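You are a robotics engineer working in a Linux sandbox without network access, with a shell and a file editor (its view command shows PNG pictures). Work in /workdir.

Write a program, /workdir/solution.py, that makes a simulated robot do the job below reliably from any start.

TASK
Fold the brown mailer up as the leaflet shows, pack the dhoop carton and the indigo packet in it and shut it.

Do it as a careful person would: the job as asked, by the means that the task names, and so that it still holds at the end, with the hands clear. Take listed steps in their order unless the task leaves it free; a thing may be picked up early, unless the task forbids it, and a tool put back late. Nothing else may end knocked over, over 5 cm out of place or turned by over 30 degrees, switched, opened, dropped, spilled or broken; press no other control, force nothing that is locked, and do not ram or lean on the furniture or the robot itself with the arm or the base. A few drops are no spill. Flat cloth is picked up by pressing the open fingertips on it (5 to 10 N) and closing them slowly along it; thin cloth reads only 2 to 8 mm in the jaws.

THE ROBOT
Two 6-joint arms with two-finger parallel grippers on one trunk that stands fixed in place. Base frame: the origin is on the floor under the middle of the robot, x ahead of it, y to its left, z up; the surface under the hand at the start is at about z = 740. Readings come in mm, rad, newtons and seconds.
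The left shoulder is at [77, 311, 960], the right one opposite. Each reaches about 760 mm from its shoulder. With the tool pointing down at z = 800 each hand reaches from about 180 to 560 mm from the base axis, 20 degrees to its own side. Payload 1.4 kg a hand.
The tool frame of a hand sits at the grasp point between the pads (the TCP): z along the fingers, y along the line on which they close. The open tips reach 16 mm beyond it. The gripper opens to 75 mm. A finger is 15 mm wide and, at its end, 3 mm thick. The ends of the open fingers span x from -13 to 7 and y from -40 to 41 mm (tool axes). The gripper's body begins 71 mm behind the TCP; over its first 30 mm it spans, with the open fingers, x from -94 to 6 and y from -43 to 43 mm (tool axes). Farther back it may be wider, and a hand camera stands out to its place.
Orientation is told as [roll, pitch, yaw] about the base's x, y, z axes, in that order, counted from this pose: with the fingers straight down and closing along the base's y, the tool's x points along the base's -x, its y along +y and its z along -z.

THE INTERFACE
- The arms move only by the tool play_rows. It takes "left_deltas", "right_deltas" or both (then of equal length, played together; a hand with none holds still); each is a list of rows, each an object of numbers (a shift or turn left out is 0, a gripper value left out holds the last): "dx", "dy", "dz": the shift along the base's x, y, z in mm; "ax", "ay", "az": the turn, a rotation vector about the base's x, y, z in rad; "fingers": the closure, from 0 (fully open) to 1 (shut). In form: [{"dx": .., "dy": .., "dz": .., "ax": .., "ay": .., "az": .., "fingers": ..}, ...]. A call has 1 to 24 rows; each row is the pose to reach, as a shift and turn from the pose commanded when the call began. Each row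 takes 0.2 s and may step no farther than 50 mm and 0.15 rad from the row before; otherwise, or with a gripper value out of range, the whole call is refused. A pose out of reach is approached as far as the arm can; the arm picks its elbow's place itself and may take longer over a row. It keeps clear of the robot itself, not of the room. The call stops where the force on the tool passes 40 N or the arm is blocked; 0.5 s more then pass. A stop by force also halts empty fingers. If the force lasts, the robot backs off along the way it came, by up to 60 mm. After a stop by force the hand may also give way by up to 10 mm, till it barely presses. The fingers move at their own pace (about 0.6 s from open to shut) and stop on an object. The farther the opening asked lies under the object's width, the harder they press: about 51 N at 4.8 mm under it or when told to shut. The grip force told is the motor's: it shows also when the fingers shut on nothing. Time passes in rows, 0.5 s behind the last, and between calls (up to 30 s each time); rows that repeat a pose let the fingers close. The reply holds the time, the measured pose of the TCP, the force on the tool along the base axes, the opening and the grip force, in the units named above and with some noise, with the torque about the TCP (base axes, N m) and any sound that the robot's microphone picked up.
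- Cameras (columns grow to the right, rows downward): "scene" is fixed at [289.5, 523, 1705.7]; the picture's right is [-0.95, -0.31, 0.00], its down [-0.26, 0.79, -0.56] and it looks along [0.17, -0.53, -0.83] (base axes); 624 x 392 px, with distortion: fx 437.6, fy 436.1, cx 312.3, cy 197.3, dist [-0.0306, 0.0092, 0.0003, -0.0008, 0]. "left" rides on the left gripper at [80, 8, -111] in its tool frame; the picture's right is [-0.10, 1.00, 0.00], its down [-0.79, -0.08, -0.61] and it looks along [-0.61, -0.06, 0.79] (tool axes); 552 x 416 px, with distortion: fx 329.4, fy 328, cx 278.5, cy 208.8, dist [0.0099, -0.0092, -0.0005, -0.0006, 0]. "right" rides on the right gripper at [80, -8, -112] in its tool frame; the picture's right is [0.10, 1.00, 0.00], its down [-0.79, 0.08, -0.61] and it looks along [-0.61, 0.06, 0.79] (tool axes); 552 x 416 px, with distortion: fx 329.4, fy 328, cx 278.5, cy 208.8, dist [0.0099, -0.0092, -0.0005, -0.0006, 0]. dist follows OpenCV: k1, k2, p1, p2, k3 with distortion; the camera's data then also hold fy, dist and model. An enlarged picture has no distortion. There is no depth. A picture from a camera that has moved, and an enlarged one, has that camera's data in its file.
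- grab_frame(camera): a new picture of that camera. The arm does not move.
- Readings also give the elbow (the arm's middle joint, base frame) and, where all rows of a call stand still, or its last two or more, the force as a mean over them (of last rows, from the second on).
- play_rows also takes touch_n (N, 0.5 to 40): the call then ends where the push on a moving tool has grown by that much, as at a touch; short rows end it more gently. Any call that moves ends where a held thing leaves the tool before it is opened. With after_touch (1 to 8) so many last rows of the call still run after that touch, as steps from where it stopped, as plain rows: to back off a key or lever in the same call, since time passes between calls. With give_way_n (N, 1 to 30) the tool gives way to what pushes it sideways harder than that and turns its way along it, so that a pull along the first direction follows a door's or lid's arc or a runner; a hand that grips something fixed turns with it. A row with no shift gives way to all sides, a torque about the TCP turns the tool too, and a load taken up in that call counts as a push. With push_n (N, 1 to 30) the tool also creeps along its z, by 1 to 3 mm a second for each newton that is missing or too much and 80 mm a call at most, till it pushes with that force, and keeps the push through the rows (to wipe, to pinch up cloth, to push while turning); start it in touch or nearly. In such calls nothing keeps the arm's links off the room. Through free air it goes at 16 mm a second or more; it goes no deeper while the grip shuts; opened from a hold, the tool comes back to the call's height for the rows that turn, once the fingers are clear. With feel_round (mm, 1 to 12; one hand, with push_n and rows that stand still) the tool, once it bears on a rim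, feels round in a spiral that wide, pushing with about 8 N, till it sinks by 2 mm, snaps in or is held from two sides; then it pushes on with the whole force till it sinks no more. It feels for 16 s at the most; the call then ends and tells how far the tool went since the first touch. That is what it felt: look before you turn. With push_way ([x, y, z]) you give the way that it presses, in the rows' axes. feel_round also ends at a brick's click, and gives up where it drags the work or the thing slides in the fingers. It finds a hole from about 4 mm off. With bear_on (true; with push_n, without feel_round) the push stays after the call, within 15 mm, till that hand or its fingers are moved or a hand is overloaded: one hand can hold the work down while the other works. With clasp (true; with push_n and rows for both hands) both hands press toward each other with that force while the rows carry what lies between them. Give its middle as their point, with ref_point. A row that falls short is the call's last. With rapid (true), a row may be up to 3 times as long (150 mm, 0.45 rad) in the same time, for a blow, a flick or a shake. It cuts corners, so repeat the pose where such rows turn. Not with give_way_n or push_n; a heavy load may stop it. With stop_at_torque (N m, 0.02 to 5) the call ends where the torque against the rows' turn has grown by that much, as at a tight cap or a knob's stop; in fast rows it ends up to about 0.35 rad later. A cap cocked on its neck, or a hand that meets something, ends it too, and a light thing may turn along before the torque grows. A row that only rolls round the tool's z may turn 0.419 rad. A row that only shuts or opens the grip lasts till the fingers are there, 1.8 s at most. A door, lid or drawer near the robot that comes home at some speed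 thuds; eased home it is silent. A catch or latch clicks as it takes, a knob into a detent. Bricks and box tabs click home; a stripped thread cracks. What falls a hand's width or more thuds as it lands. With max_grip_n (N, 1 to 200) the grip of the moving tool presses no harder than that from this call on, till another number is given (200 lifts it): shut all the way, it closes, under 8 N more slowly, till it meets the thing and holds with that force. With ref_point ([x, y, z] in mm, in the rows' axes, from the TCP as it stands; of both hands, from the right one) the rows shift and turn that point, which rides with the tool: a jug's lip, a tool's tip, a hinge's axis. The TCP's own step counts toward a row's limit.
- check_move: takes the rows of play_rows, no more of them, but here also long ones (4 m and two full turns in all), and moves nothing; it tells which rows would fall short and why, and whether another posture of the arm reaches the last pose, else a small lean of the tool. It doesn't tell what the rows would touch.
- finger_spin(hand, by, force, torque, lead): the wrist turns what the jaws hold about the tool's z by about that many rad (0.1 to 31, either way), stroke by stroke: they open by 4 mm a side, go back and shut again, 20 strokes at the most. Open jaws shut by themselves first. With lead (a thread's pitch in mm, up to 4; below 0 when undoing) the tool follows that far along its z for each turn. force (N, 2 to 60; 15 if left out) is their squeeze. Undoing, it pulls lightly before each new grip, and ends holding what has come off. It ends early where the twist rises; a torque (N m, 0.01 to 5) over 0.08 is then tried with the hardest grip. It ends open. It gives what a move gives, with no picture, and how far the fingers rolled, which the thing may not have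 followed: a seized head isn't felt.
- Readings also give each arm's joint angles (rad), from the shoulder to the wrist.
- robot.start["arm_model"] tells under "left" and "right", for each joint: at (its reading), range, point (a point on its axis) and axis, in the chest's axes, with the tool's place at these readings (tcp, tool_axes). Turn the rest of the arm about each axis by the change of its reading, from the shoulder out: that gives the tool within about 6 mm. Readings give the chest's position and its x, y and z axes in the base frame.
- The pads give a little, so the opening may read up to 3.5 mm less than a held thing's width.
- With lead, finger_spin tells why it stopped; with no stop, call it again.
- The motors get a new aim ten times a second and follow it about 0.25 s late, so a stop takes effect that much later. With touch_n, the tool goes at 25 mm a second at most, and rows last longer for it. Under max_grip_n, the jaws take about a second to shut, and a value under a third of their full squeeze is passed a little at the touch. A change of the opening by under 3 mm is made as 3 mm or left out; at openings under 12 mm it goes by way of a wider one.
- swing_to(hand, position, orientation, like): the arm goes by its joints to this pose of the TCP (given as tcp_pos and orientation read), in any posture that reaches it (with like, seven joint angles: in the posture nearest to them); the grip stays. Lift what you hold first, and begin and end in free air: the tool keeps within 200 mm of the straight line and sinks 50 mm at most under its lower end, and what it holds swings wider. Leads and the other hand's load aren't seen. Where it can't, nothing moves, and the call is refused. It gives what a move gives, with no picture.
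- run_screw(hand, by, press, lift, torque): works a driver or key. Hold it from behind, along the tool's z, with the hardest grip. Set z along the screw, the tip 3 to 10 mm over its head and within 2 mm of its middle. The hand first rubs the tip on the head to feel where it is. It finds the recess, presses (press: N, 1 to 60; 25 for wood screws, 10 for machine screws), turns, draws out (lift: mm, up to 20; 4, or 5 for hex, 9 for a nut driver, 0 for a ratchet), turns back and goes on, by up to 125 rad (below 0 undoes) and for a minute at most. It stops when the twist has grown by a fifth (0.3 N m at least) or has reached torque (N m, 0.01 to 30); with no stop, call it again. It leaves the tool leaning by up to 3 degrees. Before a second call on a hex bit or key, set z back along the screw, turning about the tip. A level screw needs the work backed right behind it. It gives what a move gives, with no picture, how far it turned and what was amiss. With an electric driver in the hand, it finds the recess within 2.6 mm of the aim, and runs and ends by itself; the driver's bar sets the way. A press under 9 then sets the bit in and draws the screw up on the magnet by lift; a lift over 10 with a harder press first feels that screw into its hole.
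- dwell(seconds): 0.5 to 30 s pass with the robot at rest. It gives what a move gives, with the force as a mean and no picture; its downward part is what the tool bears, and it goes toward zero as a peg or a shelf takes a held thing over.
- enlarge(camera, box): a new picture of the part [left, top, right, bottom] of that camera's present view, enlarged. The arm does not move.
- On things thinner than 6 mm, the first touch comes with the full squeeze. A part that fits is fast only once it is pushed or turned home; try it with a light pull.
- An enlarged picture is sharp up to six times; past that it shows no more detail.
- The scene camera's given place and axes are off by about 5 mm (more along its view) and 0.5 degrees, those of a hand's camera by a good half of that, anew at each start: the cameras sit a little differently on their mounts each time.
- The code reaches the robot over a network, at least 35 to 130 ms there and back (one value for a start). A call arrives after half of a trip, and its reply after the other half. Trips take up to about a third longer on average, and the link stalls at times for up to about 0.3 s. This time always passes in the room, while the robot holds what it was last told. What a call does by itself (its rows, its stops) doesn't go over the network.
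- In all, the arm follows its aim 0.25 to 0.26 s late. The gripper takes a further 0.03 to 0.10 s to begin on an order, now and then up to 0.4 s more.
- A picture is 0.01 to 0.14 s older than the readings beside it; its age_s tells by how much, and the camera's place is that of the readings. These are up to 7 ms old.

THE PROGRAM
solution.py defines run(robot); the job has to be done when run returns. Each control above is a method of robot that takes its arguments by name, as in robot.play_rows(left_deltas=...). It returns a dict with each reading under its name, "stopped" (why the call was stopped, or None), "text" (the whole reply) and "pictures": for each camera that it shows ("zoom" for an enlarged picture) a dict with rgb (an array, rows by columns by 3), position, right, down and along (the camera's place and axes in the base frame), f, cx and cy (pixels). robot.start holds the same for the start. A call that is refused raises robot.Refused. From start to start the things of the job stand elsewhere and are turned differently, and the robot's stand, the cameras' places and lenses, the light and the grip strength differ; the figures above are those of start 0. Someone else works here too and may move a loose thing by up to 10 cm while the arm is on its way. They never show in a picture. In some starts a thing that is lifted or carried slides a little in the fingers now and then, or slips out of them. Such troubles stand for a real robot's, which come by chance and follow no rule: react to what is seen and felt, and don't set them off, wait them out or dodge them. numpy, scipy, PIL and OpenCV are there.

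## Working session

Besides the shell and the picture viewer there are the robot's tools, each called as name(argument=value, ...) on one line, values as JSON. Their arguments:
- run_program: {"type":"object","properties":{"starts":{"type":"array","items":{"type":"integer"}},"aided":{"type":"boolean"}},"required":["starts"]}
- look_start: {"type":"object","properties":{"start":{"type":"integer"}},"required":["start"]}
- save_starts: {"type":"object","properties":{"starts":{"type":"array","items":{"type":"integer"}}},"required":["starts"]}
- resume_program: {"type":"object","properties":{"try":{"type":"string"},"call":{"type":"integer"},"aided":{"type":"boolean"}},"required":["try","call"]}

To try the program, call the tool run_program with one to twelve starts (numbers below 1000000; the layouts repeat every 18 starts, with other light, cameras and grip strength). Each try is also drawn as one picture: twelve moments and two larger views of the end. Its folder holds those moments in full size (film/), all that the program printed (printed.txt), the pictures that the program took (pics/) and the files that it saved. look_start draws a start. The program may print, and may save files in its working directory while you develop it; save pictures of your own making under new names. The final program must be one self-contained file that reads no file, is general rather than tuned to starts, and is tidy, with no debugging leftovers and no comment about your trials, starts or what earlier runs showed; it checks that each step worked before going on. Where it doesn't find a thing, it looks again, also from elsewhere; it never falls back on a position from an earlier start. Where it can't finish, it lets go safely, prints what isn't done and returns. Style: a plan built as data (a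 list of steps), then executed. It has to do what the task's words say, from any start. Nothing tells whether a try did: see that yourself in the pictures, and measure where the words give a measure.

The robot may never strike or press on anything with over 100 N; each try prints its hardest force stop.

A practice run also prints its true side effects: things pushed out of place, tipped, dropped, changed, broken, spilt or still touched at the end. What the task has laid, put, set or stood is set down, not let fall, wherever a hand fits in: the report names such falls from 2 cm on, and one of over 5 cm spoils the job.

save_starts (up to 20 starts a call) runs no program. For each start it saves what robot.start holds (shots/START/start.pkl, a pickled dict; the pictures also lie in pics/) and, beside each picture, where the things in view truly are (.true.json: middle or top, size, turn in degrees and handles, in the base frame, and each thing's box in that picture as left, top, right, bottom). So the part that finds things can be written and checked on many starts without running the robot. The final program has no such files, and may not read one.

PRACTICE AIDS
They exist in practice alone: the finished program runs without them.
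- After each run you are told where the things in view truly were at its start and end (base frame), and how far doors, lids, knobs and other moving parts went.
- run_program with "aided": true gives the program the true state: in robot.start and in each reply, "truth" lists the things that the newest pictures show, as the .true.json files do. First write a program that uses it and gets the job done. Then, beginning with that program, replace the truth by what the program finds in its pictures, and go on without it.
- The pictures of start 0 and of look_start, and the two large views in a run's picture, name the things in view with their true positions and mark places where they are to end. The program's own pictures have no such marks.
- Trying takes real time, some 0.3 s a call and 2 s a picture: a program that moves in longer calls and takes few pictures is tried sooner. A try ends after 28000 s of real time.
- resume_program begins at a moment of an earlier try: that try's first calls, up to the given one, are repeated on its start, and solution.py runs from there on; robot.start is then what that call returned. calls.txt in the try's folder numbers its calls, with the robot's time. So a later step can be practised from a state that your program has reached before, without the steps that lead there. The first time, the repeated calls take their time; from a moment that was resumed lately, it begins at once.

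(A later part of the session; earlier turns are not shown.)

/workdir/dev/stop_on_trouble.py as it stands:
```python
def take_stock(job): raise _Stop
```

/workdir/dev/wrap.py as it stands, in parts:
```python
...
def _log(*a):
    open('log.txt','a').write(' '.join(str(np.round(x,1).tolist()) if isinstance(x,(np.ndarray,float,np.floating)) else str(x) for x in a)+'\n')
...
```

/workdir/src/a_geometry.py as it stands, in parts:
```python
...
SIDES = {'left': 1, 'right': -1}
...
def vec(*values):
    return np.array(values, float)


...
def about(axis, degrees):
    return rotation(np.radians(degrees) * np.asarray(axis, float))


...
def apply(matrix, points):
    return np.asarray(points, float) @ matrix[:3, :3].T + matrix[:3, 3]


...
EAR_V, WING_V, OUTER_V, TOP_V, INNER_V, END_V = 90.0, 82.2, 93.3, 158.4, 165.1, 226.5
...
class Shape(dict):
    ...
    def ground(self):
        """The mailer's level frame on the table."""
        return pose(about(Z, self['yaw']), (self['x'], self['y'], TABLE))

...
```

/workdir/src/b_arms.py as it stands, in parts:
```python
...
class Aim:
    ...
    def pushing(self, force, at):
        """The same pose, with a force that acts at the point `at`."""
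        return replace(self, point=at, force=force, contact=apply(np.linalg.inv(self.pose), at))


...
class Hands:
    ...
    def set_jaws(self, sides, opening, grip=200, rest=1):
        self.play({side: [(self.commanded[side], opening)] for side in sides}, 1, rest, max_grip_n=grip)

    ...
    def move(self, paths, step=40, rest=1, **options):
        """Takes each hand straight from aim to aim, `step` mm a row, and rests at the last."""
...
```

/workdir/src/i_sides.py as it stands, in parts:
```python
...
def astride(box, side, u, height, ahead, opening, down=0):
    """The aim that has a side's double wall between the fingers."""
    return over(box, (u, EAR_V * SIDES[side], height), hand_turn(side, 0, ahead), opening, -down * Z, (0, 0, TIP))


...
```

```bash
cd /workdir; sed -n '/fold the left side wall call/,+14p' runs/094_start48/log.txt | sed -E 's/ (lw|rw|T)=[-0-9]+(\([-+0-9]+\))*//g' | cut -c1-230; ./ev 094_start48 238 260 left; echo; sed -n '/== fold the wings/,+12p' runs/094_start33/log.txt | cut -c1-230;  ./ev 094_start33 381 410
```

```text
== fold the left side wall call 209 t=452 real 835
 look 214 fold_side/hold_walls_upright q0.89 n817 err[-1.3 -0.1 0.2] 388,14,-0 y2.9 p0 r0 F=83 L=-40(+4) lfe=86 lbe=86(-3) lo=-0(+3) li=45(-7) rfe=86 rbe=87(-3) ri=38
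 look 222 fold_side/hold_walls_upright q0.82 n298 err[-0.3 0.4 0.5] 388,12,-1 y2.2 p0 r-0 F=88 B=87 L=-40(+4) lfe=86 lbe=86(+4) rfe=89(-4) rbe=89(-5) ro=0(+5) rt=5(-5) ri=38
   spy wait 388,12,-0 y2.3 p-0 r-0 F=88 lfe=88 lbe=88 lo=80 li=28 rfe=89 rbe=89 rt=5 ri=38
 look 235 fold_side/raise_outer_wall q0.88 n373 err[-1.8 -0.7 0.2] 388,13,-0 y2.5 p0 r-0 F=88 B=87 L=-40(+6) li=38(-4) rfe=89(-5) rbe=89(-4) rt=5(-5) ri=38(+5)
 look 252 fold_side/roll_inner_wall q0.75 n175 err[0.0 -2.4 -0.1] 388,13,-0 y2.4 p0 r-0 F=88 B=87(-9) L=-40(+11) lfe=90(-7) lo=90 lt=59(+6) li=121(-6) rfe=89(-4) rbe=89(-6) rt=5(-5) ri=38(+8)
  >> 258 press/play_once stopped in row 3 (left hand): the force on the tool passed its limit at 44 N (the readings are from after the stop); the commanded pose is now the measured one
!! fold the left side wall: stopped in row 3 (left hand): the force on the tool passed its limit at 44 N (the readings are from after the stop); the commanded pose is now the measured one
 look 267 take_stock q0.84 n743 err[-1.0 -0.1 0.2] 366,21,-0 y8.0 p-0 r0 F=83 B=79 L=-40(+3) lfe=87(+6) lbe=86(-9) lo=52 lt=34(+20) li=71(+30) rfe=86 rbe=73 ri=38(+4)
 look 274 hold_walls_upright/keep_at q0.83 n637 err[-1.0 0.5 -0.1] 378,6,0 y2.3 p0 r0 lfe=86(+5) lbe=86(-7) lo=50 lt=33(+13) li=70(+25) rfe=86 rbe=73 rt=9(-9) ri=59(+11)
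 look 279 fold_side/hold_walls_upright q0.85 n715 err[-1.5 1.9 0.2] 378,6,-0 y2.2 p-0 r-0 F=83 lfe=86 lbe=86 lo=50 lt=33 li=70(+4) rfe=86 rbe=73 ro=0 ri=36
 look 290 fold_side/hold_walls_upright q0.84 n238 err[0.4 1.3 0.9] 375,5,-0 y1.3 p-0 r-0 F=92 B=75(+5) L=-40(+3) lfe=88 lt=33 li=70(+4) rfe=89 rbe=69(+3) ro=0(-9) rt=4(-4) ri=36
 look 296 fold_side/hold_walls_upright q0.87 n758 err[-1.4 1.7 0.1] 375,6,-0 y1.2 p0 r-0 F=83 L=-40(+3) lfe=87 lbe=86 lo=50 lt=33 li=70 rfe=86 rbe=70 ri=36
!! fold the left side wall: the right hand holds 0.0 mm
 look 312 take_stock q0.85 n698 err[-1.1 1.5 0.3] 375,6,-0 y1.3 p0 r-0 F=83 lfe=87 lbe=86 lo=50 lt=33(+5) li=70 rfe=86 rbe=70 ri=36(-9)
238 t507.4 l [372,134,819] F[0,1,-1] w51.6 g0 
239 t509.0 l [372,128,817] F[0,6,6] w51.6 g0 
240 t510.4 l [372,127,815] F[-4,8,12] w51.7 g1 
241 t511.6 l [371,127,815] F[0,9,14] w51.8 g1 
242 t512.8 l [372,125,812] F[-2,6,15] w52.0 g2 
243 t514.0 l [372,120,800] F[0,-2,6] w52.1 g2 
244 t517.7 l [370,97,809] F[0,2,2] w48.8 g0 
245 t519.1 l [371,92,802] F[-1,0,2] w38.9 g1 
246 t520.3 l [371,90,793] F[0,1,3] w32.3 g1 
247 t522.0 l [372,90,785] F[0,-1,2] w23.6 g0 
248 t523.0 l [372,91,782] F[0,0,2] w16.8 g1 
249 t524.2 l [372,88,772] F[-2,1,1] w20.9 g0 
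250 t526.2 l [372,92,771] F[-1,1,1] w8.3 g54 
253 t529.1 l [372,92,771] F[0,1,1] w9.0 g9 
254 t531.1 l [382,94,773] F[-2,0,0] w9.2 g6 
255 t534.1 l [382,94,767] F[-9,2,21] w9.3 g7 
256 t535.9 l [380,94,763] F[-7,1,30] w9.3 g7 
257 t537.5 l [378,95,761] F[-6,1,32] w9.3 g6 
258 t538.6 l [385,92,770] F[-2,2,4] w9.2 g6 stopped in row 3 (left hand): the force on the tool passed i
259 t539.6 l [384,91,770] F[-2,2,4] w9.2 g6 
260 t541.4 l [386,90,772] F[0,-1,0] w24.3 g0 

== fold the wings call 362 t=714 real 1327
 look 365 fold_wings q0.88 n660 err[3.0 0.4 0.4] 397,2,-0 y0.1 p0 r-0 L=-38(-3) lfe=90 lbe=90 lo=90 lt=91 li=89 rfe=90(+7) ro=90 rt=93 ri=86
   spy wait 399,1,0 y0.7 p0 r0 L=2 lbe=90 lw=172 lo=90 lt=91 li=89 rbe=90 rw=172 ro=90 rt=93 ri=86
== shut the lid call 381 t=761 real 1442
 look 384 shut_lid q0.83 n292 err[16.6 3.7 -0.1] 442,-8,-0 y2.8 p0 r-0 F=90 B=90 L=37 lfe=90 lw=172 lo=90(+3) lt=91(-3) li=89 rfe=90(+9) rw=103 rt=93
!! shut the lid: the tuck flap does not bend
 look 415 take_stock FAILED err[42.1 21.1 8.5] 415,-20,-0 y-5.9 p-0 r-0 L=15(+22) lfe=90 lbe=90 lw=103(+69) lo=90(+3) lt=91(-3) li=89 rfe=90(+9) rw=103 ro=90 rt=93 ri=86
!! shut the lid: the mailer is not to be made out
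 look 422 take_stock q0.42 n339 err[31.2 1.5 0.3] 415,-20,-0 y-5.9 p-0 r-0 L=15(+30) lfe=90(+20) lw=103(+69) lo=90 lt=91(-13) li=89(+17) rfe=90 rw=103(-13) ro=90(+5) rt=93(-12) ri=86
 look 425 shut_lid/fold_wings FAILED err[34.4 21.3 0.8] 409,-40,-0 y-6.3 p0 r-0 L=18(+28) lfe=90(+20) lw=103(+69) lo=90 lt=91(-13) li=89(+17) rfe=90 rw=103(-13) ro=90(+5) rt=93(-12) ri=86
!! shut the lid: the mailer is not to be made out
!! Not done: shut the lid
end real 1598
381 t761.2 l [448,71,870] F[0,1,-1] w5.1 g57 r [448,-171,878] F[1,-1,-1] w60.0 g0 
382 t764.8 l [458,64,858] F[-3,0,4] w5.1 g57 r [430,-237,978] F[0,0,1] w60.0 g0 
383 t766.6 l [458,64,858] F[-3,0,3] w5.1 g57 r [423,-102,956] F[-1,0,0] w75.0 g0 
385 t769.0 l [458,64,858] F[-3,1,4] w5.1 g57 r [426,-108,982] F[5,2,2] w0.0 g41 
386 t770.8 l [458,64,858] F[-3,1,3] w5.1 g58 r [420,-13,942] F[2,0,1] w0.0 g41 
387 t772.0 l [458,64,858] F[-3,0,3] w5.1 g57 r [419,-11,944] F[0,0,-1] w0.0 g42 
388 t773.5 l [459,65,858] F[-5,1,0] w5.1 g57 r [407,-13,932] F[4,2,3] w0.0 g41 
389 t774.7 l [458,65,858] F[-1,1,1] w5.1 g57 r [409,-13,924] F[4,0,4] w0.0 g41 
390 t775.7 l [458,65,858] F[-4,0,0] w5.1 g57 r [408,-13,924] F[4,0,5] w0.0 g42 
391 t776.8 l [458,65,858] F[-2,0,0] w5.1 g57 r [408,-13,922] F[2,0,5] w0.0 g41 
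392 t777.8 l [456,64,859] F[-3,0,-2] w5.1 g57 r [409,-14,918] F[6,1,6] w0.0 g41 
393 t778.8 l [452,62,859] F[-3,0,-2] w5.1 g57 r [410,-16,914] F[6,1,6] w0.0 g41 
394 t779.8 l [448,60,860] F[-4,0,-3] w5.1 g57 r [411,-18,910] F[6,0,5] w0.0 g41 
395 t780.8 l [445,58,860] F[-3,0,-2] w5.1 g57 r [412,-20,906] F[7,0,5] w0.0 g41 
396 t782.1 l [444,58,858] F[-2,0,0] w5.1 g57 r [411,-18,904] F[6,0,2] w0.0 g42 
397 t783.3 l [445,59,858] F[-5,0,0] w5.1 g57 r [404,-17,919] F[1,-1,3] w0.0 g42 
398 t784.4 l [446,59,859] F[-6,0,-1] w5.1 g57 r [405,-17,918] F[8,2,4] w0.0 g41 
399 t785.4 l [446,59,859] F[-4,-1,-2] w5.1 g57 r [406,-17,915] F[6,1,4] w0.0 g41 
400 t786.4 l [445,59,860] F[-4,0,-2] w5.1 g57 r [411,-20,909] F[7,0,5] w0.0 g41 
401 t787.6 l [445,58,858] F[-3,0,0] w5.1 g57 r [410,-16,910] F[4,1,4] w0.0 g41 
402 t788.6 l [446,59,858] F[-5,-1,0] w5.1 g57 r [404,-15,921] F[2,0,2] w0.0 g41 
403 t789.6 l [446,59,859] F[-3,0,-1] w5.1 g57 r [405,-16,919] F[2,-1,3] w0.0 g41 
404 t790.6 l [446,59,859] F[-4,0,-2] w5.1 g58 r [408,-16,914] F[6,1,4] w0.0 g41 
405 t791.5 l [446,59,860] F[-3,1,-2] w5.1 g56 r [410,-18,910] F[6,1,5] w0.0 g41 
406 t792.5 l [444,58,860] F[-5,1,-1] w5.1 g57 r [412,-22,905] F[7,-1,5] w0.0 g42 
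407 t793.9 l [443,58,858] F[-3,1,0] w5.1 g57 r [412,-17,903] F[4,-2,4] w0.0 g41 
408 t795.1 l [441,57,858] F[-4,0,2] w5.1 g57 r [411,-17,903] F[4,0,3] w0.0 g41 
409 t796.9 l [440,57,857] F[-1,0,0] w24.2 g1 r [407,-18,901] F[4,1,1] w0.0 g42 
410 t798.5 l [440,57,857] F[-1,1,0] w24.2 g0 r [412,-16,904] F[1,0,0] w0.0 g41 
```

```bash
cd /workdir; cat dev/x7.py; cat sm; ./b "runs/094_start48:left side wall@235" spy=2 moves=1 in=play +dev/stop_on_trouble.py +dev/x7.py
```

```text
_press0=press_tabs_home
def press_tabs_home(job,side):
    _press0(job,side); raise _Stop
#!/bin/bash
# joins spy + mv lines: ./sm [run] [from call] [to call]
cd /workdir; D=$(ls -d runs/$1* | tail -1)
python3 - "$D" ${2:-0} ${3:-9999} <<'P'
import sys,re
spy=''; call=0
for l in open(sys.argv[1]+'/log.txt'):
    l=l.strip()
    if l.startswith('spy'): spy=l[4:].strip(); continue
    m=re.match(r'(mv|look|>>|item) (\d+)',l)
    if m: call=int(m[2])
    if l.startswith('mv'):
        l=re.sub(r'mv (\d+) (\S*/)?(\S*)',lambda m:m[1]+' '+m[3][:9],l).replace(', ',',')+' | '+spy; spy=''
    l=re.sub(r' [lr](fe|be|o)=(89|90)\b| [lr]t=(8[6-9]|90)\b| [lr]i=9[0-4]\b| [FB]=(89|90|91)\b','',l)
    if int(sys.argv[2])<=call<=int(sys.argv[3]): print(l[:210])
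P
resume runs/094_start48 235 fold the left side wall
```

resume_program(try="runs/094_start48", call=235, aided=true)

```text
start 48: the program ran to its end; ended at 537 s after 23 calls; force stops 1, the hardest at 42 N; side effects: order box is still touched; order box right front ear is still touched; order box right back ear is still touched; order box right side is still touched; order box left side is still touched; order box left inner is still touched; picture: runs/096_start48/film.png
truly, at the start (base frame, mm): brown mailer middle [395.0, 157.0, 741.0], turned -59.0 degrees; dhoop carton middle [453.0, 440.0, 749.0], turned -148.0 degrees; brown mailer inside top [398.0, 159.0, 743.0], turned -59.0 degrees; indigo packet middle [617.0, -163.0, 751.0], turned -72.0 degrees; brown mailer left outer wall middle [330.0, 265.0, 741.0], turned to -0.0 degrees (shut 90.0, open 0.0); brown mailer left wall top middle [311.0, 296.0, 741.0], turned to 0.0 degrees (shut 90.0, open 0.0); brown mailer left front ear middle [260.0, 211.0, 741.0], turned to -0.0 degrees (shut 90.0, open 0.0); brown mailer left inner wall middle [293.0, 326.0, 741.0], turned to 0.0 degrees (shut 90.0, open 0.0); brown mailer left back ear middle [410.0, 301.0, 741.0], turned to 0.0 degrees (shut 90.0, open 0.0); brown mailer front wall middle [319.0, 112.0, 741.0], turned to 0.0 degrees (shut 90.0, open 0.0); brown mailer back wall middle [471.0, 203.0, 741.0], turned to -0.0 degrees (shut 90.0, open 0.0); brown mailer left lid wing middle [491.0, 339.0, 741.0], turned to 0.0 degrees (shut 90.0, open 0.0); brown mailer lid middle [546.0, 249.0, 741.0], turned to -0.0 degrees (shut 90.0, open 0.0); brown mailer right front ear middle [379.0, 14.0, 741.0], turned to -0.0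 degrees (shut 90.0, open 0.0); brown mailer right outer wall middle [460.0, 49.0, 741.0], turned to -0.0 degrees (shut 90.0, open 0.0); brown mailer right back ear middle [529.0, 104.0, 741.0], turned to 0.0 degrees (shut 90.0, open 0.0)
truly, at the end (base frame, mm): brown mailer middle [398.0, 12.0, 742.0], turned -91.0 degrees; dhoop carton middle [445.0, 467.0, 749.0], turned -153.0 degrees; brown mailer inside top [402.0, 12.0, 744.0], turned -91.0 degrees; indigo packet middle [555.0, -227.0, 751.0], turned -46.0 degrees; brown mailer left outer wall middle [399.0, 105.0, 775.0], turned to 90.4 degrees (shut 90.0, open 0.0); brown mailer left inner wall middle [398.0, 99.0, 778.0], turned to 118.3 degrees (shut 90.0, open 0.0); brown mailer left front ear middle [366.0, 103.0, 774.0], turned to 90.0 degrees (shut 90.0, open 0.0); brown mailer right front ear middle [364.0, -78.0, 774.0], turned to 88.6 degrees (shut 90.0, open 0.0); brown mailer right back ear middle [429.0, -78.0, 775.0], turned to 89.1 degrees (shut 90.0, open 0.0); brown mailer right outer wall middle [396.0, -114.0, 743.0], turned to 0.0 degrees (shut 90.0, open 0.0); brown mailer left back ear middle [432.0, 102.0, 775.0], turned to 90.0 degrees (shut 90.0, open 0.0); brown mailer left wall top middle [398.0, 102.0, 809.0], turned to 61.4 degrees (shut 90.0, open 0.0); brown mailer right wall top middle [396.0, -149.0, 743.0], turned to 5.2 degrees (shut 90.0, open 0.0); brown mailer right inner wall middle [395.0, -176.0, 765.0], turned to 38.2 degrees (shut 90.0, open 0.0); brown mailer front wall middle [340.0, 13.0, 774.0], turned to 87.8 degrees (shut 90.0, open 0.0); brown mailer back wall middle [456.0, 12.0, 776.0], turned to 86.7 degrees (shut 90.0, open 0.0)
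truly, parts that move: brown mailer left outer wall turns from 90 (shut) to 0 (open) degrees: -0 at the start, -8.3 to 90.5 on the way, 90.4 at the end; brown mailer left wall top turns from 90 (shut) to 0 (open) degrees: 0 at the start, -0.8 to 61.5 on the way, 61.4 at the end; brown mailer left front ear turns from 90 (shut) to 0 (open) degrees: -0 at the start, -5.9 to 145.2 on the way, 90 at the end; brown mailer left inner wall turns from 90 (shut) to 0 (open) degrees: 0 at the start, 0 to 121.8 on the way, 118.3 at the end; brown mailer left back ear turns from 90 (shut) to 0 (open) degrees: 0 at the start, -16.4 to 144.9 on the way, 90 at the end; brown mailer front wall turns from 90 (shut) to 0 (open) degrees: 0 at the start, -1.1 to 138.9 on the way, 87.8 at the end; brown mailer back wall turns from 90 (shut) to 0 (open) degrees: -0 at the start, -0.1 to 143.6 on the way, 86.7 at the end; brown mailer left lid wing turns from 90 (shut) to 0 (open) degrees: 0 at the start, -6.1 to 0.9 on the way, -1.3 at the end
```

```bash
cd /workdir; ./sm 096 | sed -E 's/ (lfe|lbe|rfe|rbe|lw|rw|L|T|rt|ri)=[-0-9]+//g' | head -30
```

```text
== fold the left side wall call 209 t=452 real 0
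-- live after call 235
look 252 fold_side/roll_inner_wall q0.81 n168 err[-0.3 -1.2 -0.0] 388,13,-0 y2.4 p0 r0 F=88 B=87(-6) lt=58(+7) li=122(-7)(-7)(-4)(-5)(+7)
>> 258 press/play_once stopped in row 2 (left hand): the force on the tool passed its limit at 42 N (the readings are from after the stop); the commanded pose is now the measured one
!! fold the left side wall: stopped in row 2 (left hand): the force on the tool passed its limit at 42 N (the readings are from after the stop); the commanded pose is now the measured one
stopped
end real 98
```

```bash
cd /workdir; ./b "runs/094_start48:left side wall@235" spy=2 moves=1 in=roll_inner +dev/stop_on_trouble.py +dev/x7.py
```

```text
resume runs/094_start48 235 fold the left side wall
```

resume_program(try="runs/094_start48", call=235, aided=true)

```text
start 48: the program ran to its end; ended at 540 s after 38 calls; force stops 1, the hardest at 42 N; side effects: order box is still touched; order box right front ear is still touched; order box right back ear is still touched; order box right side is still touched; order box left side is still touched; order box left inner is still touched; picture: runs/097_start48/film.png
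truly, at the start (base frame, mm): brown mailer middle [395.0, 157.0, 741.0], turned -59.0 degrees; dhoop carton middle [453.0, 440.0, 749.0], turned -148.0 degrees; brown mailer inside top [398.0, 159.0, 743.0], turned -59.0 degrees; indigo packet middle [617.0, -163.0, 751.0], turned -72.0 degrees; brown mailer left outer wall middle [330.0, 265.0, 741.0], turned to -0.0 degrees (shut 90.0, open 0.0); brown mailer left wall top middle [311.0, 296.0, 741.0], turned to 0.0 degrees (shut 90.0, open 0.0); brown mailer left front ear middle [260.0, 211.0, 741.0], turned to -0.0 degrees (shut 90.0, open 0.0); brown mailer left inner wall middle [293.0, 326.0, 741.0], turned to 0.0 degrees (shut 90.0, open 0.0); brown mailer left back ear middle [410.0, 301.0, 741.0], turned to 0.0 degrees (shut 90.0, open 0.0); brown mailer front wall middle [319.0, 112.0, 741.0], turned to 0.0 degrees (shut 90.0, open 0.0); brown mailer back wall middle [471.0, 203.0, 741.0], turned to -0.0 degrees (shut 90.0, open 0.0); brown mailer left lid wing middle [491.0, 339.0, 741.0], turned to 0.0 degrees (shut 90.0, open 0.0); brown mailer lid middle [546.0, 249.0, 741.0], turned to -0.0 degrees (shut 90.0, open 0.0); brown mailer right front ear middle [379.0, 14.0, 741.0], turned to -0.0 degrees (shut 90.0, open 0.0); brown mailer right outer wall middle [460.0, 49.0, 741.0], turned to -0.0 degrees (shut 90.0, open 0.0); brown mailer right back ear middle [529.0, 104.0, 741.0], turned to 0.0 degrees (shut 90.0, open 0.0)
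truly, at the end (base frame, mm): brown mailer middle [398.0, 12.0, 742.0], turned -91.0 degrees; dhoop carton middle [445.0, 467.0, 749.0], turned -153.0 degrees; brown mailer inside top [402.0, 12.0, 744.0], turned -91.0 degrees; indigo packet middle [555.0, -227.0, 751.0], turned -46.0 degrees; brown mailer left outer wall middle [399.0, 105.0, 775.0], turned to 90.3 degrees (shut 90.0, open 0.0); brown mailer left inner wall middle [399.0, 99.0, 779.0], turned to 117.9 degrees (shut 90.0, open 0.0); brown mailer left front ear middle [367.0, 102.0, 774.0], turned to 89.9 degrees (shut 90.0, open 0.0); brown mailer right front ear middle [364.0, -78.0, 774.0], turned to 88.6 degrees (shut 90.0, open 0.0); brown mailer right back ear middle [430.0, -79.0, 776.0], turned to 89.1 degrees (shut 90.0, open 0.0); brown mailer right outer wall middle [396.0, -114.0, 743.0], turned to 0.0 degrees (shut 90.0, open 0.0); brown mailer left back ear middle [432.0, 101.0, 775.0], turned to 89.9 degrees (shut 90.0, open 0.0); brown mailer left wall top middle [399.0, 102.0, 809.0], turned to 61.7 degrees (shut 90.0, open 0.0); brown mailer right wall top middle [396.0, -150.0, 743.0], turned to 5.2 degrees (shut 90.0, open 0.0); brown mailer right inner wall middle [395.0, -176.0, 765.0], turned to 38.2 degrees (shut 90.0, open 0.0); brown mailer front wall middle [340.0, 13.0, 774.0], turned to 87.8 degrees (shut 90.0, open 0.0); brown mailer back wall middle [456.0, 11.0, 776.0], turned to 86.7 degrees (shut 90.0, open 0.0)
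truly, parts that move: brown mailer left outer wall turns from 90 (shut) to 0 (open) degrees: -0 at the start, -0 to 90.5 on the way, 90.3 at the end; brown mailer left wall top turns from 90 (shut) to 0 (open) degrees: 0 at the start, -0.6 to 61.9 on the way, 61.7 at the end; brown mailer left front ear turns from 90 (shut) to 0 (open) degrees: -0 at the start, -0 to 90.2 on the way, 89.9 at the end; brown mailer left inner wall turns from 90 (shut) to 0 (open) degrees: 0 at the start, 0 to 120.8 on the way, 117.9 at the end; brown mailer left back ear turns from 90 (shut) to 0 (open) degrees: 0 at the start, 0 to 91.1 on the way, 89.9 at the end; brown mailer front wall turns from 90 (shut) to 0 (open) degrees: 0 at the start, 0 to 87.8 on the way, 87.8 at the end; brown mailer back wall turns from 90 (shut) to 0 (open) degrees: -0 at the start, -0 to 86.8 on the way, 86.7 at the end; brown mailer left lid wing turns from 90 (shut) to 0 (open) degrees: 0 at the start, -1.3 to 0 on the way, -1.3 at the end
```

```bash
cd /workdir; ./sm 097 | sed -E 's/ (lfe|lbe|rfe|rbe|lw|rw|L|T|rt|ri)=[-0-9]+//g; s/ p-?0 r-?0//' | head -22 | cut -c1-170;  ./sm 093 | sed -E 's/ (lfe|lbe|rfe|rbe|lw|rw|L|T|rt|ri)=[-0-9]+//g; s/ p-?0 r-?0//' | head -18 | cut -c1-170
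```

```text
== fold the left side wall call 209 t=452 real 0
-- live after call 235
237 roll_inne l [-10,219,140] e [-2,-2,0] F [2,0,0] w51.7 g0 | 388,13,-0 y2.5 F=88 B=87 lo=42 li=38
239 roll_inne l [-5,174,37] e [0,-1,-2] F [-2,2,1] w51.7 g0 | 388,13,-0 y2.5 F=88 B=87 lo=42 li=38
241 roll_inne l [-7,117,63] e [-1,5,-3] F [0,1,0] w51.6 g0 | 388,13,0 y2.4 F=88 B=87 lo=88 li=41
243 roll_inne l [-7,111,61] e [8,3,12] F [-1,6,7] w51.6 g0 | 388,13,-0 y2.4 F=88 B=87 lt=9 li=55
245 roll_inne l [-7,111,60] e [15,-1,22] F [-2,8,12] w51.7 g0 | 388,13,-0 y2.4 F=88 B=87 lt=13 li=60
247 roll_inne l [-7,111,59] e [17,-4,29] F [-2,8,15] w51.8 g0 | 388,13,-0 y2.4 F=88 B=87 lt=15 li=62
249 roll_inne l [-7,108,56] e [17,-11,33] F [0,5,15] w52.0 g2 | 388,13,-0 y2.4 F=88 B=87 lt=42 li=63
251 roll_inne l [-7,103,43] e [19,-22,27] F [-2,-1,7] w52.1 g2 | 388,13,-0 y2.4 F=88 B=87 lo=87 lt=57
253 roll_inne l [-9,81,52] e [-1,1,1] F [-1,2,2] w48.8 g1 | 388,13,-0 y2.5 F=88 B=87 lo=79 lt=42 li=72
255 roll_inne l [-8,79,43] e [2,-2,6] F [-1,0,3] w39.9 g0 | 388,13,-0 y2.4 F=88 B=87 lo=86 lt=48 li=81
257 roll_inne l [-7,81,34] e [4,-2,6] F [1,1,2] w30.5 g2 | 388,13,-0 y2.4 F=88 B=87 lo=88 lt=55
259 roll_inne l [-7,84,26] e [4,-3,6] F [-2,0,2] w23.9 g1 | 388,13,-0 y2.4 F=88 B=87 lt=58 li=104
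261 roll_inne l [-6,87,24] e [6,-5,6] F [0,0,3] w17.1 g1 | 388,13,-0 y2.4 F=88 B=87 lt=59 li=111
263 roll_inne l [-6,85,14] e [2,-4,2] F [0,0,2] w21.1 g1 | 388,13,-0 y2.4 F=88 B=87 lt=56 li=111
265 roll_inne l [-6,90,14] e [2,0,2] F [-2,1,2] w8.3 g54 | 388,13,-0 y2.4 F=88 B=87 lt=59 li=121
look 267 fold_side/roll_inner_wall q0.77 n178 err[-0.1 -1.6 -0.2] 388,13,-0 y2.4 F=88 B=87(-14)(-8)(-5) lt=59(+6) li=121(-6)(-7)(-4)(-5)(+7)
>> 273 press/play_once stopped in row 5 (left hand): the force on the tool passed its limit at 42 N (the readings are from after the stop); the commanded pose is now the 
!! fold the left side wall: stopped in row 5 (left hand): the force on the tool passed its limit at 42 N (the readings are from after the stop); the commanded pose is now
stopped
end real 120
== fold the left side wall call 199 t=406 real 0
-- live after call 229
231 roll_inne l [-9,221,139] e [0,1,-1] F [1,0,0] w52.0 g0 | 399,-55,-0 y5.7 F=86 B=86 lo=42 li=37
233 roll_inne l [-8,175,40] e [-3,1,1] F [-1,0,-2] w52.0 g0 | 399,-55,-0 y5.7 F=86 B=86 lo=42 li=37
235 roll_inne l [-6,117,65] e [-1,4,0] F [-1,2,0] w52.0 g0 | 400,-56,-0 y5.7 F=86 B=86 lo=85 li=37
237 roll_inne l [-7,108,61] e [9,-3,15] F [0,5,7] w52.0 g0 | 399,-55,-0 y5.7 F=86 B=86 lt=9 li=48
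239 roll_inne l [-7,107,59] e [17,-9,26] F [-2,5,10] w52.2 g1 | 399,-56,-0 y5.7 F=86 B=86 lt=15 li=56
241 roll_inne l [-8,106,58] e [21,-15,34] F [0,4,11] w52.2 g2 | 399,-56,-0 y5.7 F=86 B=86 lt=24 li=58
243 roll_inne l [-8,102,50] e [21,-23,33] F [-1,0,8] w52.2 g2 | 400,-56,-0 y5.7 F=86 B=86 lt=66 li=57
245 roll_inne l [-7,103,46] e [24,-29,36] F [1,0,8] w52.5 g2 | 399,-56,-0 y5.7 F=86 B=86 lo=85 lt=69 li=63
247 roll_inne l [-7,81,55] e [1,0,6] F [-1,1,1] w49.0 g0 | 400,-56,-0 y5.7 F=86 B=86 lo=80 lt=54 li=51
249 roll_inne l [-7,77,45] e [4,-5,9] F [-2,1,2] w40.0 g1 | 399,-56,-0 y5.7 F=86 B=86 lo=88 lt=65 li=58
251 roll_inne l [-6,80,37] e [5,-3,10] F [-1,0,3] w31.8 g1 | F86.2 B86.2 z-0 r-0 ltab v48.4 z17.6 o87.2 t75.4
253 roll_inne l [-6,83,29] e [6,-5,9] F [2,-3,1] w24.5 g0 | F86.2 B86.2 z-0 r-0 ltab v64.1 z6.1 o88.7 t84.2
255 roll_inne l [-6,85,28] e [6,-8,11] F [0,1,4] w18.0 g12 | F86.2 B86.2 z-0 r-0 ltab v71.0 z3.6 o89.0 t85.6
257 roll_inne l [-6,83,19] e [3,-6,7] F [-1,1,2] w22.2 g1 | F86.2 B86.2 z-0 r-0 ltab v70.2 z3.7 o89.0 t86.7
259 roll_inne l [-6,88,18] e [2,-1,6] F [0,2,3] w8.5 g56 | F86.2 B86.2 z-0 r0 ltab v87.1 z3.1 o90.0 t69.8
look 261 fold_side/roll_inner_wall q0.87 n215 err[-1.0 0.1 -1.0] 400,-56,-0 y5.6 F=86 B=86 lt=70(-3) li=110(+7)(-6)
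```

```bash
cd /workdir; cat > dev/x8.py <<'E'
def press_tabs_home(job, side):
    hands, box, sign = job.hands, job.box, SIDES[side]
    def press(*path):
        top = apply(box.ground, (-27, EAR_V * sign, 68))
        aims=[]
        for height, down, roll, inward in path:
            a=astride(box, side, 33, height, 45, None)
            a=replace(a,turn=about(box.ground[:3,0],sign*roll)@a.turn)
            aims.append(a.pushing(box.ground[:3,:3]@vec(0,-sign*inward,-down), top))
        hands.move({side: aims}, step=8, rest=2)
    hands.set_jaws([side], 0, grip=5, rest=4)
    press((30, 0, -2, 0))
    press((23, 3,-2,0), (20, 8,-2,0))
    press((17, 14,0,3))
    press((17, 16,2,6))
    press((17, 18,4,9))
    press((16, 21,6,10))
    press((15, 24,8,12))
    press((24, 0,0,0))
    _log('clicks',hands.clicks)
    raise _Stop
E
./b "runs/094_start48:left side wall@252" spy=2 moves=1 tabs=1 in=press +dev/stop_on_trouble.py +dev/x8.py
```

```text
resume runs/094_start48 252 fold the left side wall
```

resume_program(try="runs/094_start48", call=252, aided=true)

```text
start 48: the program ran to its end; ended at 541 s after 15 calls; force stops 1, the hardest at 40 N; side effects: order box is still touched; order box right front ear is still touched; order box right back ear is still touched; order box right side is still touched; order box left inner is still touched; order box front is still touched; picture: runs/098_start48/film.png
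truly, at the start (base frame, mm): brown mailer middle [395.0, 157.0, 741.0], turned -59.0 degrees; dhoop carton middle [453.0, 440.0, 749.0], turned -148.0 degrees; brown mailer inside top [398.0, 159.0, 743.0], turned -59.0 degrees; indigo packet middle [617.0, -163.0, 751.0], turned -72.0 degrees; brown mailer left outer wall middle [330.0, 265.0, 741.0], turned to -0.0 degrees (shut 90.0, open 0.0); brown mailer left wall top middle [311.0, 296.0, 741.0], turned to 0.0 degrees (shut 90.0, open 0.0); brown mailer left front ear middle [260.0, 211.0, 741.0], turned to -0.0 degrees (shut 90.0, open 0.0); brown mailer left inner wall middle [293.0, 326.0, 741.0], turned to 0.0 degrees (shut 90.0, open 0.0); brown mailer left back ear middle [410.0, 301.0, 741.0], turned to 0.0 degrees (shut 90.0, open 0.0); brown mailer front wall middle [319.0, 112.0, 741.0], turned to 0.0 degrees (shut 90.0, open 0.0); brown mailer back wall middle [471.0, 203.0, 741.0], turned to -0.0 degrees (shut 90.0, open 0.0); brown mailer left lid wing middle [491.0, 339.0, 741.0], turned to 0.0 degrees (shut 90.0, open 0.0); brown mailer lid middle [546.0, 249.0, 741.0], turned to -0.0 degrees (shut 90.0, open 0.0); brown mailer right front ear middle [379.0, 14.0, 741.0], turned to -0.0 degrees (shut 90.0, open 0.0); brown mailer right outer wall middle [460.0, 49.0, 741.0], turned to -0.0 degrees (shut 90.0, open 0.0); brown mailer right back ear middle [529.0, 104.0, 741.0], turned to 0.0 degrees (shut 90.0, open 0.0)
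truly, at the end (base frame, mm): brown mailer middle [398.0, 14.0, 743.0], turned -91.0 degrees; dhoop carton middle [445.0, 467.0, 749.0], turned -153.0 degrees; brown mailer inside top [401.0, 14.0, 744.0], turned -91.0 degrees; indigo packet middle [555.0, -227.0, 751.0], turned -46.0 degrees; brown mailer left outer wall middle [398.0, 107.0, 776.0], turned to 90.4 degrees (shut 90.0, open 0.0); brown mailer left inner wall middle [398.0, 100.0, 778.0], turned to 107.7 degrees (shut 90.0, open 0.0); brown mailer left front ear middle [365.0, 104.0, 775.0], turned to 90.0 degrees (shut 90.0, open 0.0); brown mailer right front ear middle [364.0, -76.0, 774.0], turned to 88.5 degrees (shut 90.0, open 0.0); brown mailer right back ear middle [429.0, -77.0, 775.0], turned to 89.1 degrees (shut 90.0, open 0.0); brown mailer right outer wall middle [396.0, -112.0, 742.0], turned to 0.2 degrees (shut 90.0, open 0.0); brown mailer left back ear middle [431.0, 103.0, 776.0], turned to 90.0 degrees (shut 90.0, open 0.0); brown mailer left wall top middle [398.0, 103.0, 809.0], turned to 72.4 degrees (shut 90.0, open 0.0); brown mailer right wall top middle [396.0, -148.0, 742.0], turned to 5.2 degrees (shut 90.0, open 0.0); brown mailer right inner wall middle [395.0, -174.0, 765.0], turned to 38.2 degrees (shut 90.0, open 0.0); brown mailer front wall middle [339.0, 14.0, 774.0], turned to 87.7 degrees (shut 90.0, open 0.0); brown mailer back wall middle [456.0, 13.0, 776.0], turned to 86.7 degrees (shut 90.0, open 0.0)
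truly, parts that move: brown mailer left outer wall turns from 90 (shut) to 0 (open) degrees: -0 at the start, -0 to 90.5 on the way, 90.4 at the end; brown mailer left wall top turns from 90 (shut) to 0 (open) degrees: 0 at the start, -0.6 to 72.5 on the way, 72.4 at the end; brown mailer left front ear turns from 90 (shut) to 0 (open) degrees: -0 at the start, -0 to 90.2 on the way, 90 at the end; brown mailer left inner wall turns from 90 (shut) to 0 (open) degrees: 0 at the start, 0 to 120.7 on the way, 107.7 at the end; brown mailer left back ear turns from 90 (shut) to 0 (open) degrees: 0 at the start, 0 to 91.1 on the way, 90 at the end; brown mailer front wall turns from 90 (shut) to 0 (open) degrees: 0 at the start, 0 to 87.8 on the way, 87.7 at the end; brown mailer back wall turns from 90 (shut) to 0 (open) degrees: -0 at the start, -0 to 86.8 on the way, 86.7 at the end; brown mailer left lid wing turns from 90 (shut) to 0 (open) degrees: 0 at the start, -1.3 to 0 on the way, -1.3 at the end
```

```bash
cd /workdir; ./sm 098 | head -30 | cut -c1-170
```

```text
== fold the left side wall call 209 t=452 real 0
-- live after call 252
254 press_tab l [-8,91,14] e [3,0,2] F [0,1,1] w9.0 g9 | F87.8 B86.8 z-0 r0 ltab v87.0 z4.1 o90.4 t59.7
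256 press l [10,95,15] e [-21,3,-15] F [-4,3,2] w9.1 g5 | F87.8 B86.8 z0 r0 ltab v87.0 z4.1 o90.4 t60.4
258 press l [11,94,11] e [1,-12,15] F [-8,0,12] w9.1 g5 | F87.8 B86.8 z-0 r0 ltab v87.0 z4.0 o90.4 t60.9
260 press l [10,92,10] e [12,-7,27] F [-10,9,20] w9.5 g7 | F87.8 B86.8 z-0 r0 ltab v87.0 z3.5 o90.4 t65.4
262 press l [8,90,9] e [11,6,26] F [-7,13,24] w9.7 g8 | F87.8 B86.8 z-0 r0 ltab v87.0 z3.5 o90.1 t66.3
264 press l [10,89,9] e [12,21,26] F [-6,12,25] w11.0 g7 | F87.8 B86.8 z-0 r0 ltab v86.9 z3.1 o90.4 t69.1
266 press l [10,89,8] e [17,25,31] F [-7,14,28] w14.0 g8 | F87.8 B86.8 z-0 r-0 ltab v86.6 z2.8 o90.4 t71.9
>> 267 press/play_once stopped in row 3 (left hand): the force on the tool passed its limit at 40 N (the readings are from after the stop); the commanded pose is now the 
!! fold the left side wall: stopped in row 3 (left hand): the force on the tool passed its limit at 40 N (the readings are from after the stop); the commanded pose is now
stopped
end real 56
```

```bash
cd /workdir; cat > dev/x8.py <<'E'
def press_tabs_home(job, side):
    hands, box, sign = job.hands, job.box, SIDES[side]
    def press(*path):
        top = apply(box.ground, (-27, EAR_V * sign, 68))
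        aims=[]
        for height, down, roll, inward in path:
            a=astride(box, side, 33, height, 45, None)
            a=replace(a,turn=about(box.ground[:3,0],sign*roll)@a.turn)
            aims.append(a.pushing(box.ground[:3,:3]@vec(0,-sign*inward,-down), top))
        hands.move({side: aims}, step=8, rest=2)
    hands.set_jaws([side], 18, rest=2)
    press((22, 0, 0, 0))
    hands.set_jaws([side], 0, rest=4)
    hands.set_jaws([side], 0, grip=5, rest=4)
    press((19, 3,0,0), (17, 8,0,1))
    press((16, 14,0,4))
    press((15, 18,1,6))
    press((14, 22,2,8))
    if hands.clicks<2: press((13, 26,3,10))
    press((24, 0,0,0))
    _log('clicks',hands.clicks)
    raise _Stop
E
./b "runs/094_start48:left side wall@252" spy=2 moves=1 tabs=1 in=press +dev/stop_on_trouble.py +dev/x8.py
```

```text
resume runs/094_start48 252 fold the left side wall
```

resume_program(try="runs/094_start48", call=252, aided=true)

```text
start 48: the program ran to its end; ended at 544 s after 18 calls; force stops 0; side effects: order box is still touched; order box right front ear is still touched; order box right back ear is still touched; order box right side is still touched; order box left side is still touched; order box left inner is still touched; picture: runs/099_start48/film.png
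truly, at the start (base frame, mm): brown mailer middle [395.0, 157.0, 741.0], turned -59.0 degrees; dhoop carton middle [453.0, 440.0, 749.0], turned -148.0 degrees; brown mailer inside top [398.0, 159.0, 743.0], turned -59.0 degrees; indigo packet middle [617.0, -163.0, 751.0], turned -72.0 degrees; brown mailer left outer wall middle [330.0, 265.0, 741.0], turned to -0.0 degrees (shut 90.0, open 0.0); brown mailer left wall top middle [311.0, 296.0, 741.0], turned to 0.0 degrees (shut 90.0, open 0.0); brown mailer left front ear middle [260.0, 211.0, 741.0], turned to -0.0 degrees (shut 90.0, open 0.0); brown mailer left inner wall middle [293.0, 326.0, 741.0], turned to 0.0 degrees (shut 90.0, open 0.0); brown mailer left back ear middle [410.0, 301.0, 741.0], turned to 0.0 degrees (shut 90.0, open 0.0); brown mailer front wall middle [319.0, 112.0, 741.0], turned to 0.0 degrees (shut 90.0, open 0.0); brown mailer back wall middle [471.0, 203.0, 741.0], turned to -0.0 degrees (shut 90.0, open 0.0); brown mailer left lid wing middle [491.0, 339.0, 741.0], turned to 0.0 degrees (shut 90.0, open 0.0); brown mailer lid middle [546.0, 249.0, 741.0], turned to -0.0 degrees (shut 90.0, open 0.0); brown mailer right front ear middle [379.0, 14.0, 741.0], turned to -0.0 degrees (shut 90.0, open 0.0); brown mailer right outer wall middle [460.0, 49.0, 741.0], turned to -0.0 degrees (shut 90.0, open 0.0); brown mailer right back ear middle [529.0, 104.0, 741.0], turned to 0.0 degrees (shut 90.0, open 0.0)
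truly, at the end (base frame, mm): brown mailer middle [389.0, 12.0, 742.0], turned -88.0 degrees; dhoop carton middle [445.0, 467.0, 749.0], turned -153.0 degrees; indigo packet middle [555.0, -227.0, 751.0], turned -46.0 degrees; brown mailer left outer wall middle [387.0, 105.0, 774.0], turned to 90.0 degrees (shut 90.0, open 0.0); brown mailer left inner wall middle [387.0, 99.0, 774.0], turned to 89.0 degrees (shut 90.0, open 0.0); brown mailer left back ear middle [420.0, 103.0, 774.0], turned to 89.6 degrees (shut 90.0, open 0.0); brown mailer right front ear middle [359.0, -79.0, 774.0], turned to 88.9 degrees (shut 90.0, open 0.0); brown mailer right back ear middle [425.0, -77.0, 774.0], turned to 89.2 degrees (shut 90.0, open 0.0); brown mailer right outer wall middle [393.0, -114.0, 742.0], turned to 0.1 degrees (shut 90.0, open 0.0); brown mailer left wall top middle [387.0, 102.0, 806.0], turned to 91.4 degrees (shut 90.0, open 0.0); brown mailer left front ear middle [354.0, 101.0, 774.0], turned to 89.6 degrees (shut 90.0, open 0.0); brown mailer right wall top middle [394.0, -150.0, 742.0], turned to 5.2 degrees (shut 90.0, open 0.0); brown mailer right inner wall middle [395.0, -176.0, 764.0], turned to 38.2 degrees (shut 90.0, open 0.0); brown mailer back wall middle [448.0, 14.0, 774.0], turned to 86.8 degrees (shut 90.0, open 0.0); brown mailer front wall middle [332.0, 11.0, 774.0], turned to 87.8 degrees (shut 90.0, open 0.0); brown mailer left lid wing middle [484.0, 121.0, 846.0], turned to -1.3 degrees (shut 90.0, open 0.0)
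truly, parts that move: brown mailer left outer wall turns from 90 (shut) to 0 (open) degrees: -0 at the start, -0 to 90.4 on the way, 90 at the end; brown mailer left wall top turns from 90 (shut) to 0 (open) degrees: 0 at the start, 0 to 91.4 on the way, 91.4 at the end; brown mailer left front ear turns from 90 (shut) to 0 (open) degrees: -0 at the start, -0 to 90 on the way, 89.6 at the end; brown mailer left inner wall turns from 90 (shut) to 0 (open) degrees: 0 at the start, 0 to 120.7 on the way, 89 at the end; brown mailer left back ear turns from 90 (shut) to 0 (open) degrees: 0 at the start, 0 to 89.6 on the way, 89.6 at the end; brown mailer front wall turns from 90 (shut) to 0 (open) degrees: 0 at the start, 0 to 87.8 on the way, 87.8 at the end; brown mailer back wall turns from 90 (shut) to 0 (open) degrees: -0 at the start, -0 to 86.8 on the way, 86.8 at the end; brown mailer left lid wing turns from 90 (shut) to 0 (open) degrees: 0 at the start, -1.3 to 0 on the way, -1.3 at the end
```

```bash
cd /workdir; ./sm 099 | head -30 | cut -c1-170
```

```text
== fold the left side wall call 209 t=452 real 0
-- live after call 252
254 press_tab l [-8,90,13] e [3,-1,2] F [-1,0,2] w18.3 g0 | F87.8 B86.8 z-0 r-0 ltab v80.3 z5.0 o90.0 t56.0
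256 press l [26,90,18] e [-7,0,-4] F [-2,0,4] w18.4 g1 | F87.8 B86.8 z-0 r-0 ltab v77.4 z3.5 o89.4 t73.7
258 press_tab l [26,93,19] e [-7,2,-3] F [-1,2,4] w8.5 g54 | F87.8 B86.8 z-0 r0 ltab v87.0 z3.2 o90.4 t68.6
260 press_tab l [26,93,19] e [-7,2,-3] F [-1,-1,4] w9.1 g8 | F87.8 B86.8 z-0 r0 ltab v87.0 z3.2 o90.0 t68.9
262 press l [25,92,17] e [12,-7,21] F [-3,1,13] w9.1 g8 | F87.8 B86.8 z-0 r0 ltab v87.0 z3.1 o90.0 t69.5
264 press l [24,89,16] e [24,-4,32] F [-4,5,19] w9.2 g9 | F87.8 B86.8 z-0 r-0 ltab v87.1 z2.7 o90.3 t73.6
>> 265 press/play_once heard: click, click
266 press l [23,89,14] e [31,0,39] F [-6,7,22] w9.5 g6 | F87.8 B86.8 z-0 r-0 ltab v87.1 z1.6 o90.4 t82.8
268 press l [23,88,12] e [39,3,44] F [-7,14,28] w9.8 g8 | F87.8 B86.8 z-0 r-0 ltab v87.1 z0.6 o90.4 t91.3
270 press l [27,93,17] e [-6,3,-8] F [0,-2,-1] w9.4 g6 | F87.8 B86.8 z0 r0 ltab v87.1 z0.6 o90.0 t91.4
clicks 2
stopped
end real 64
```

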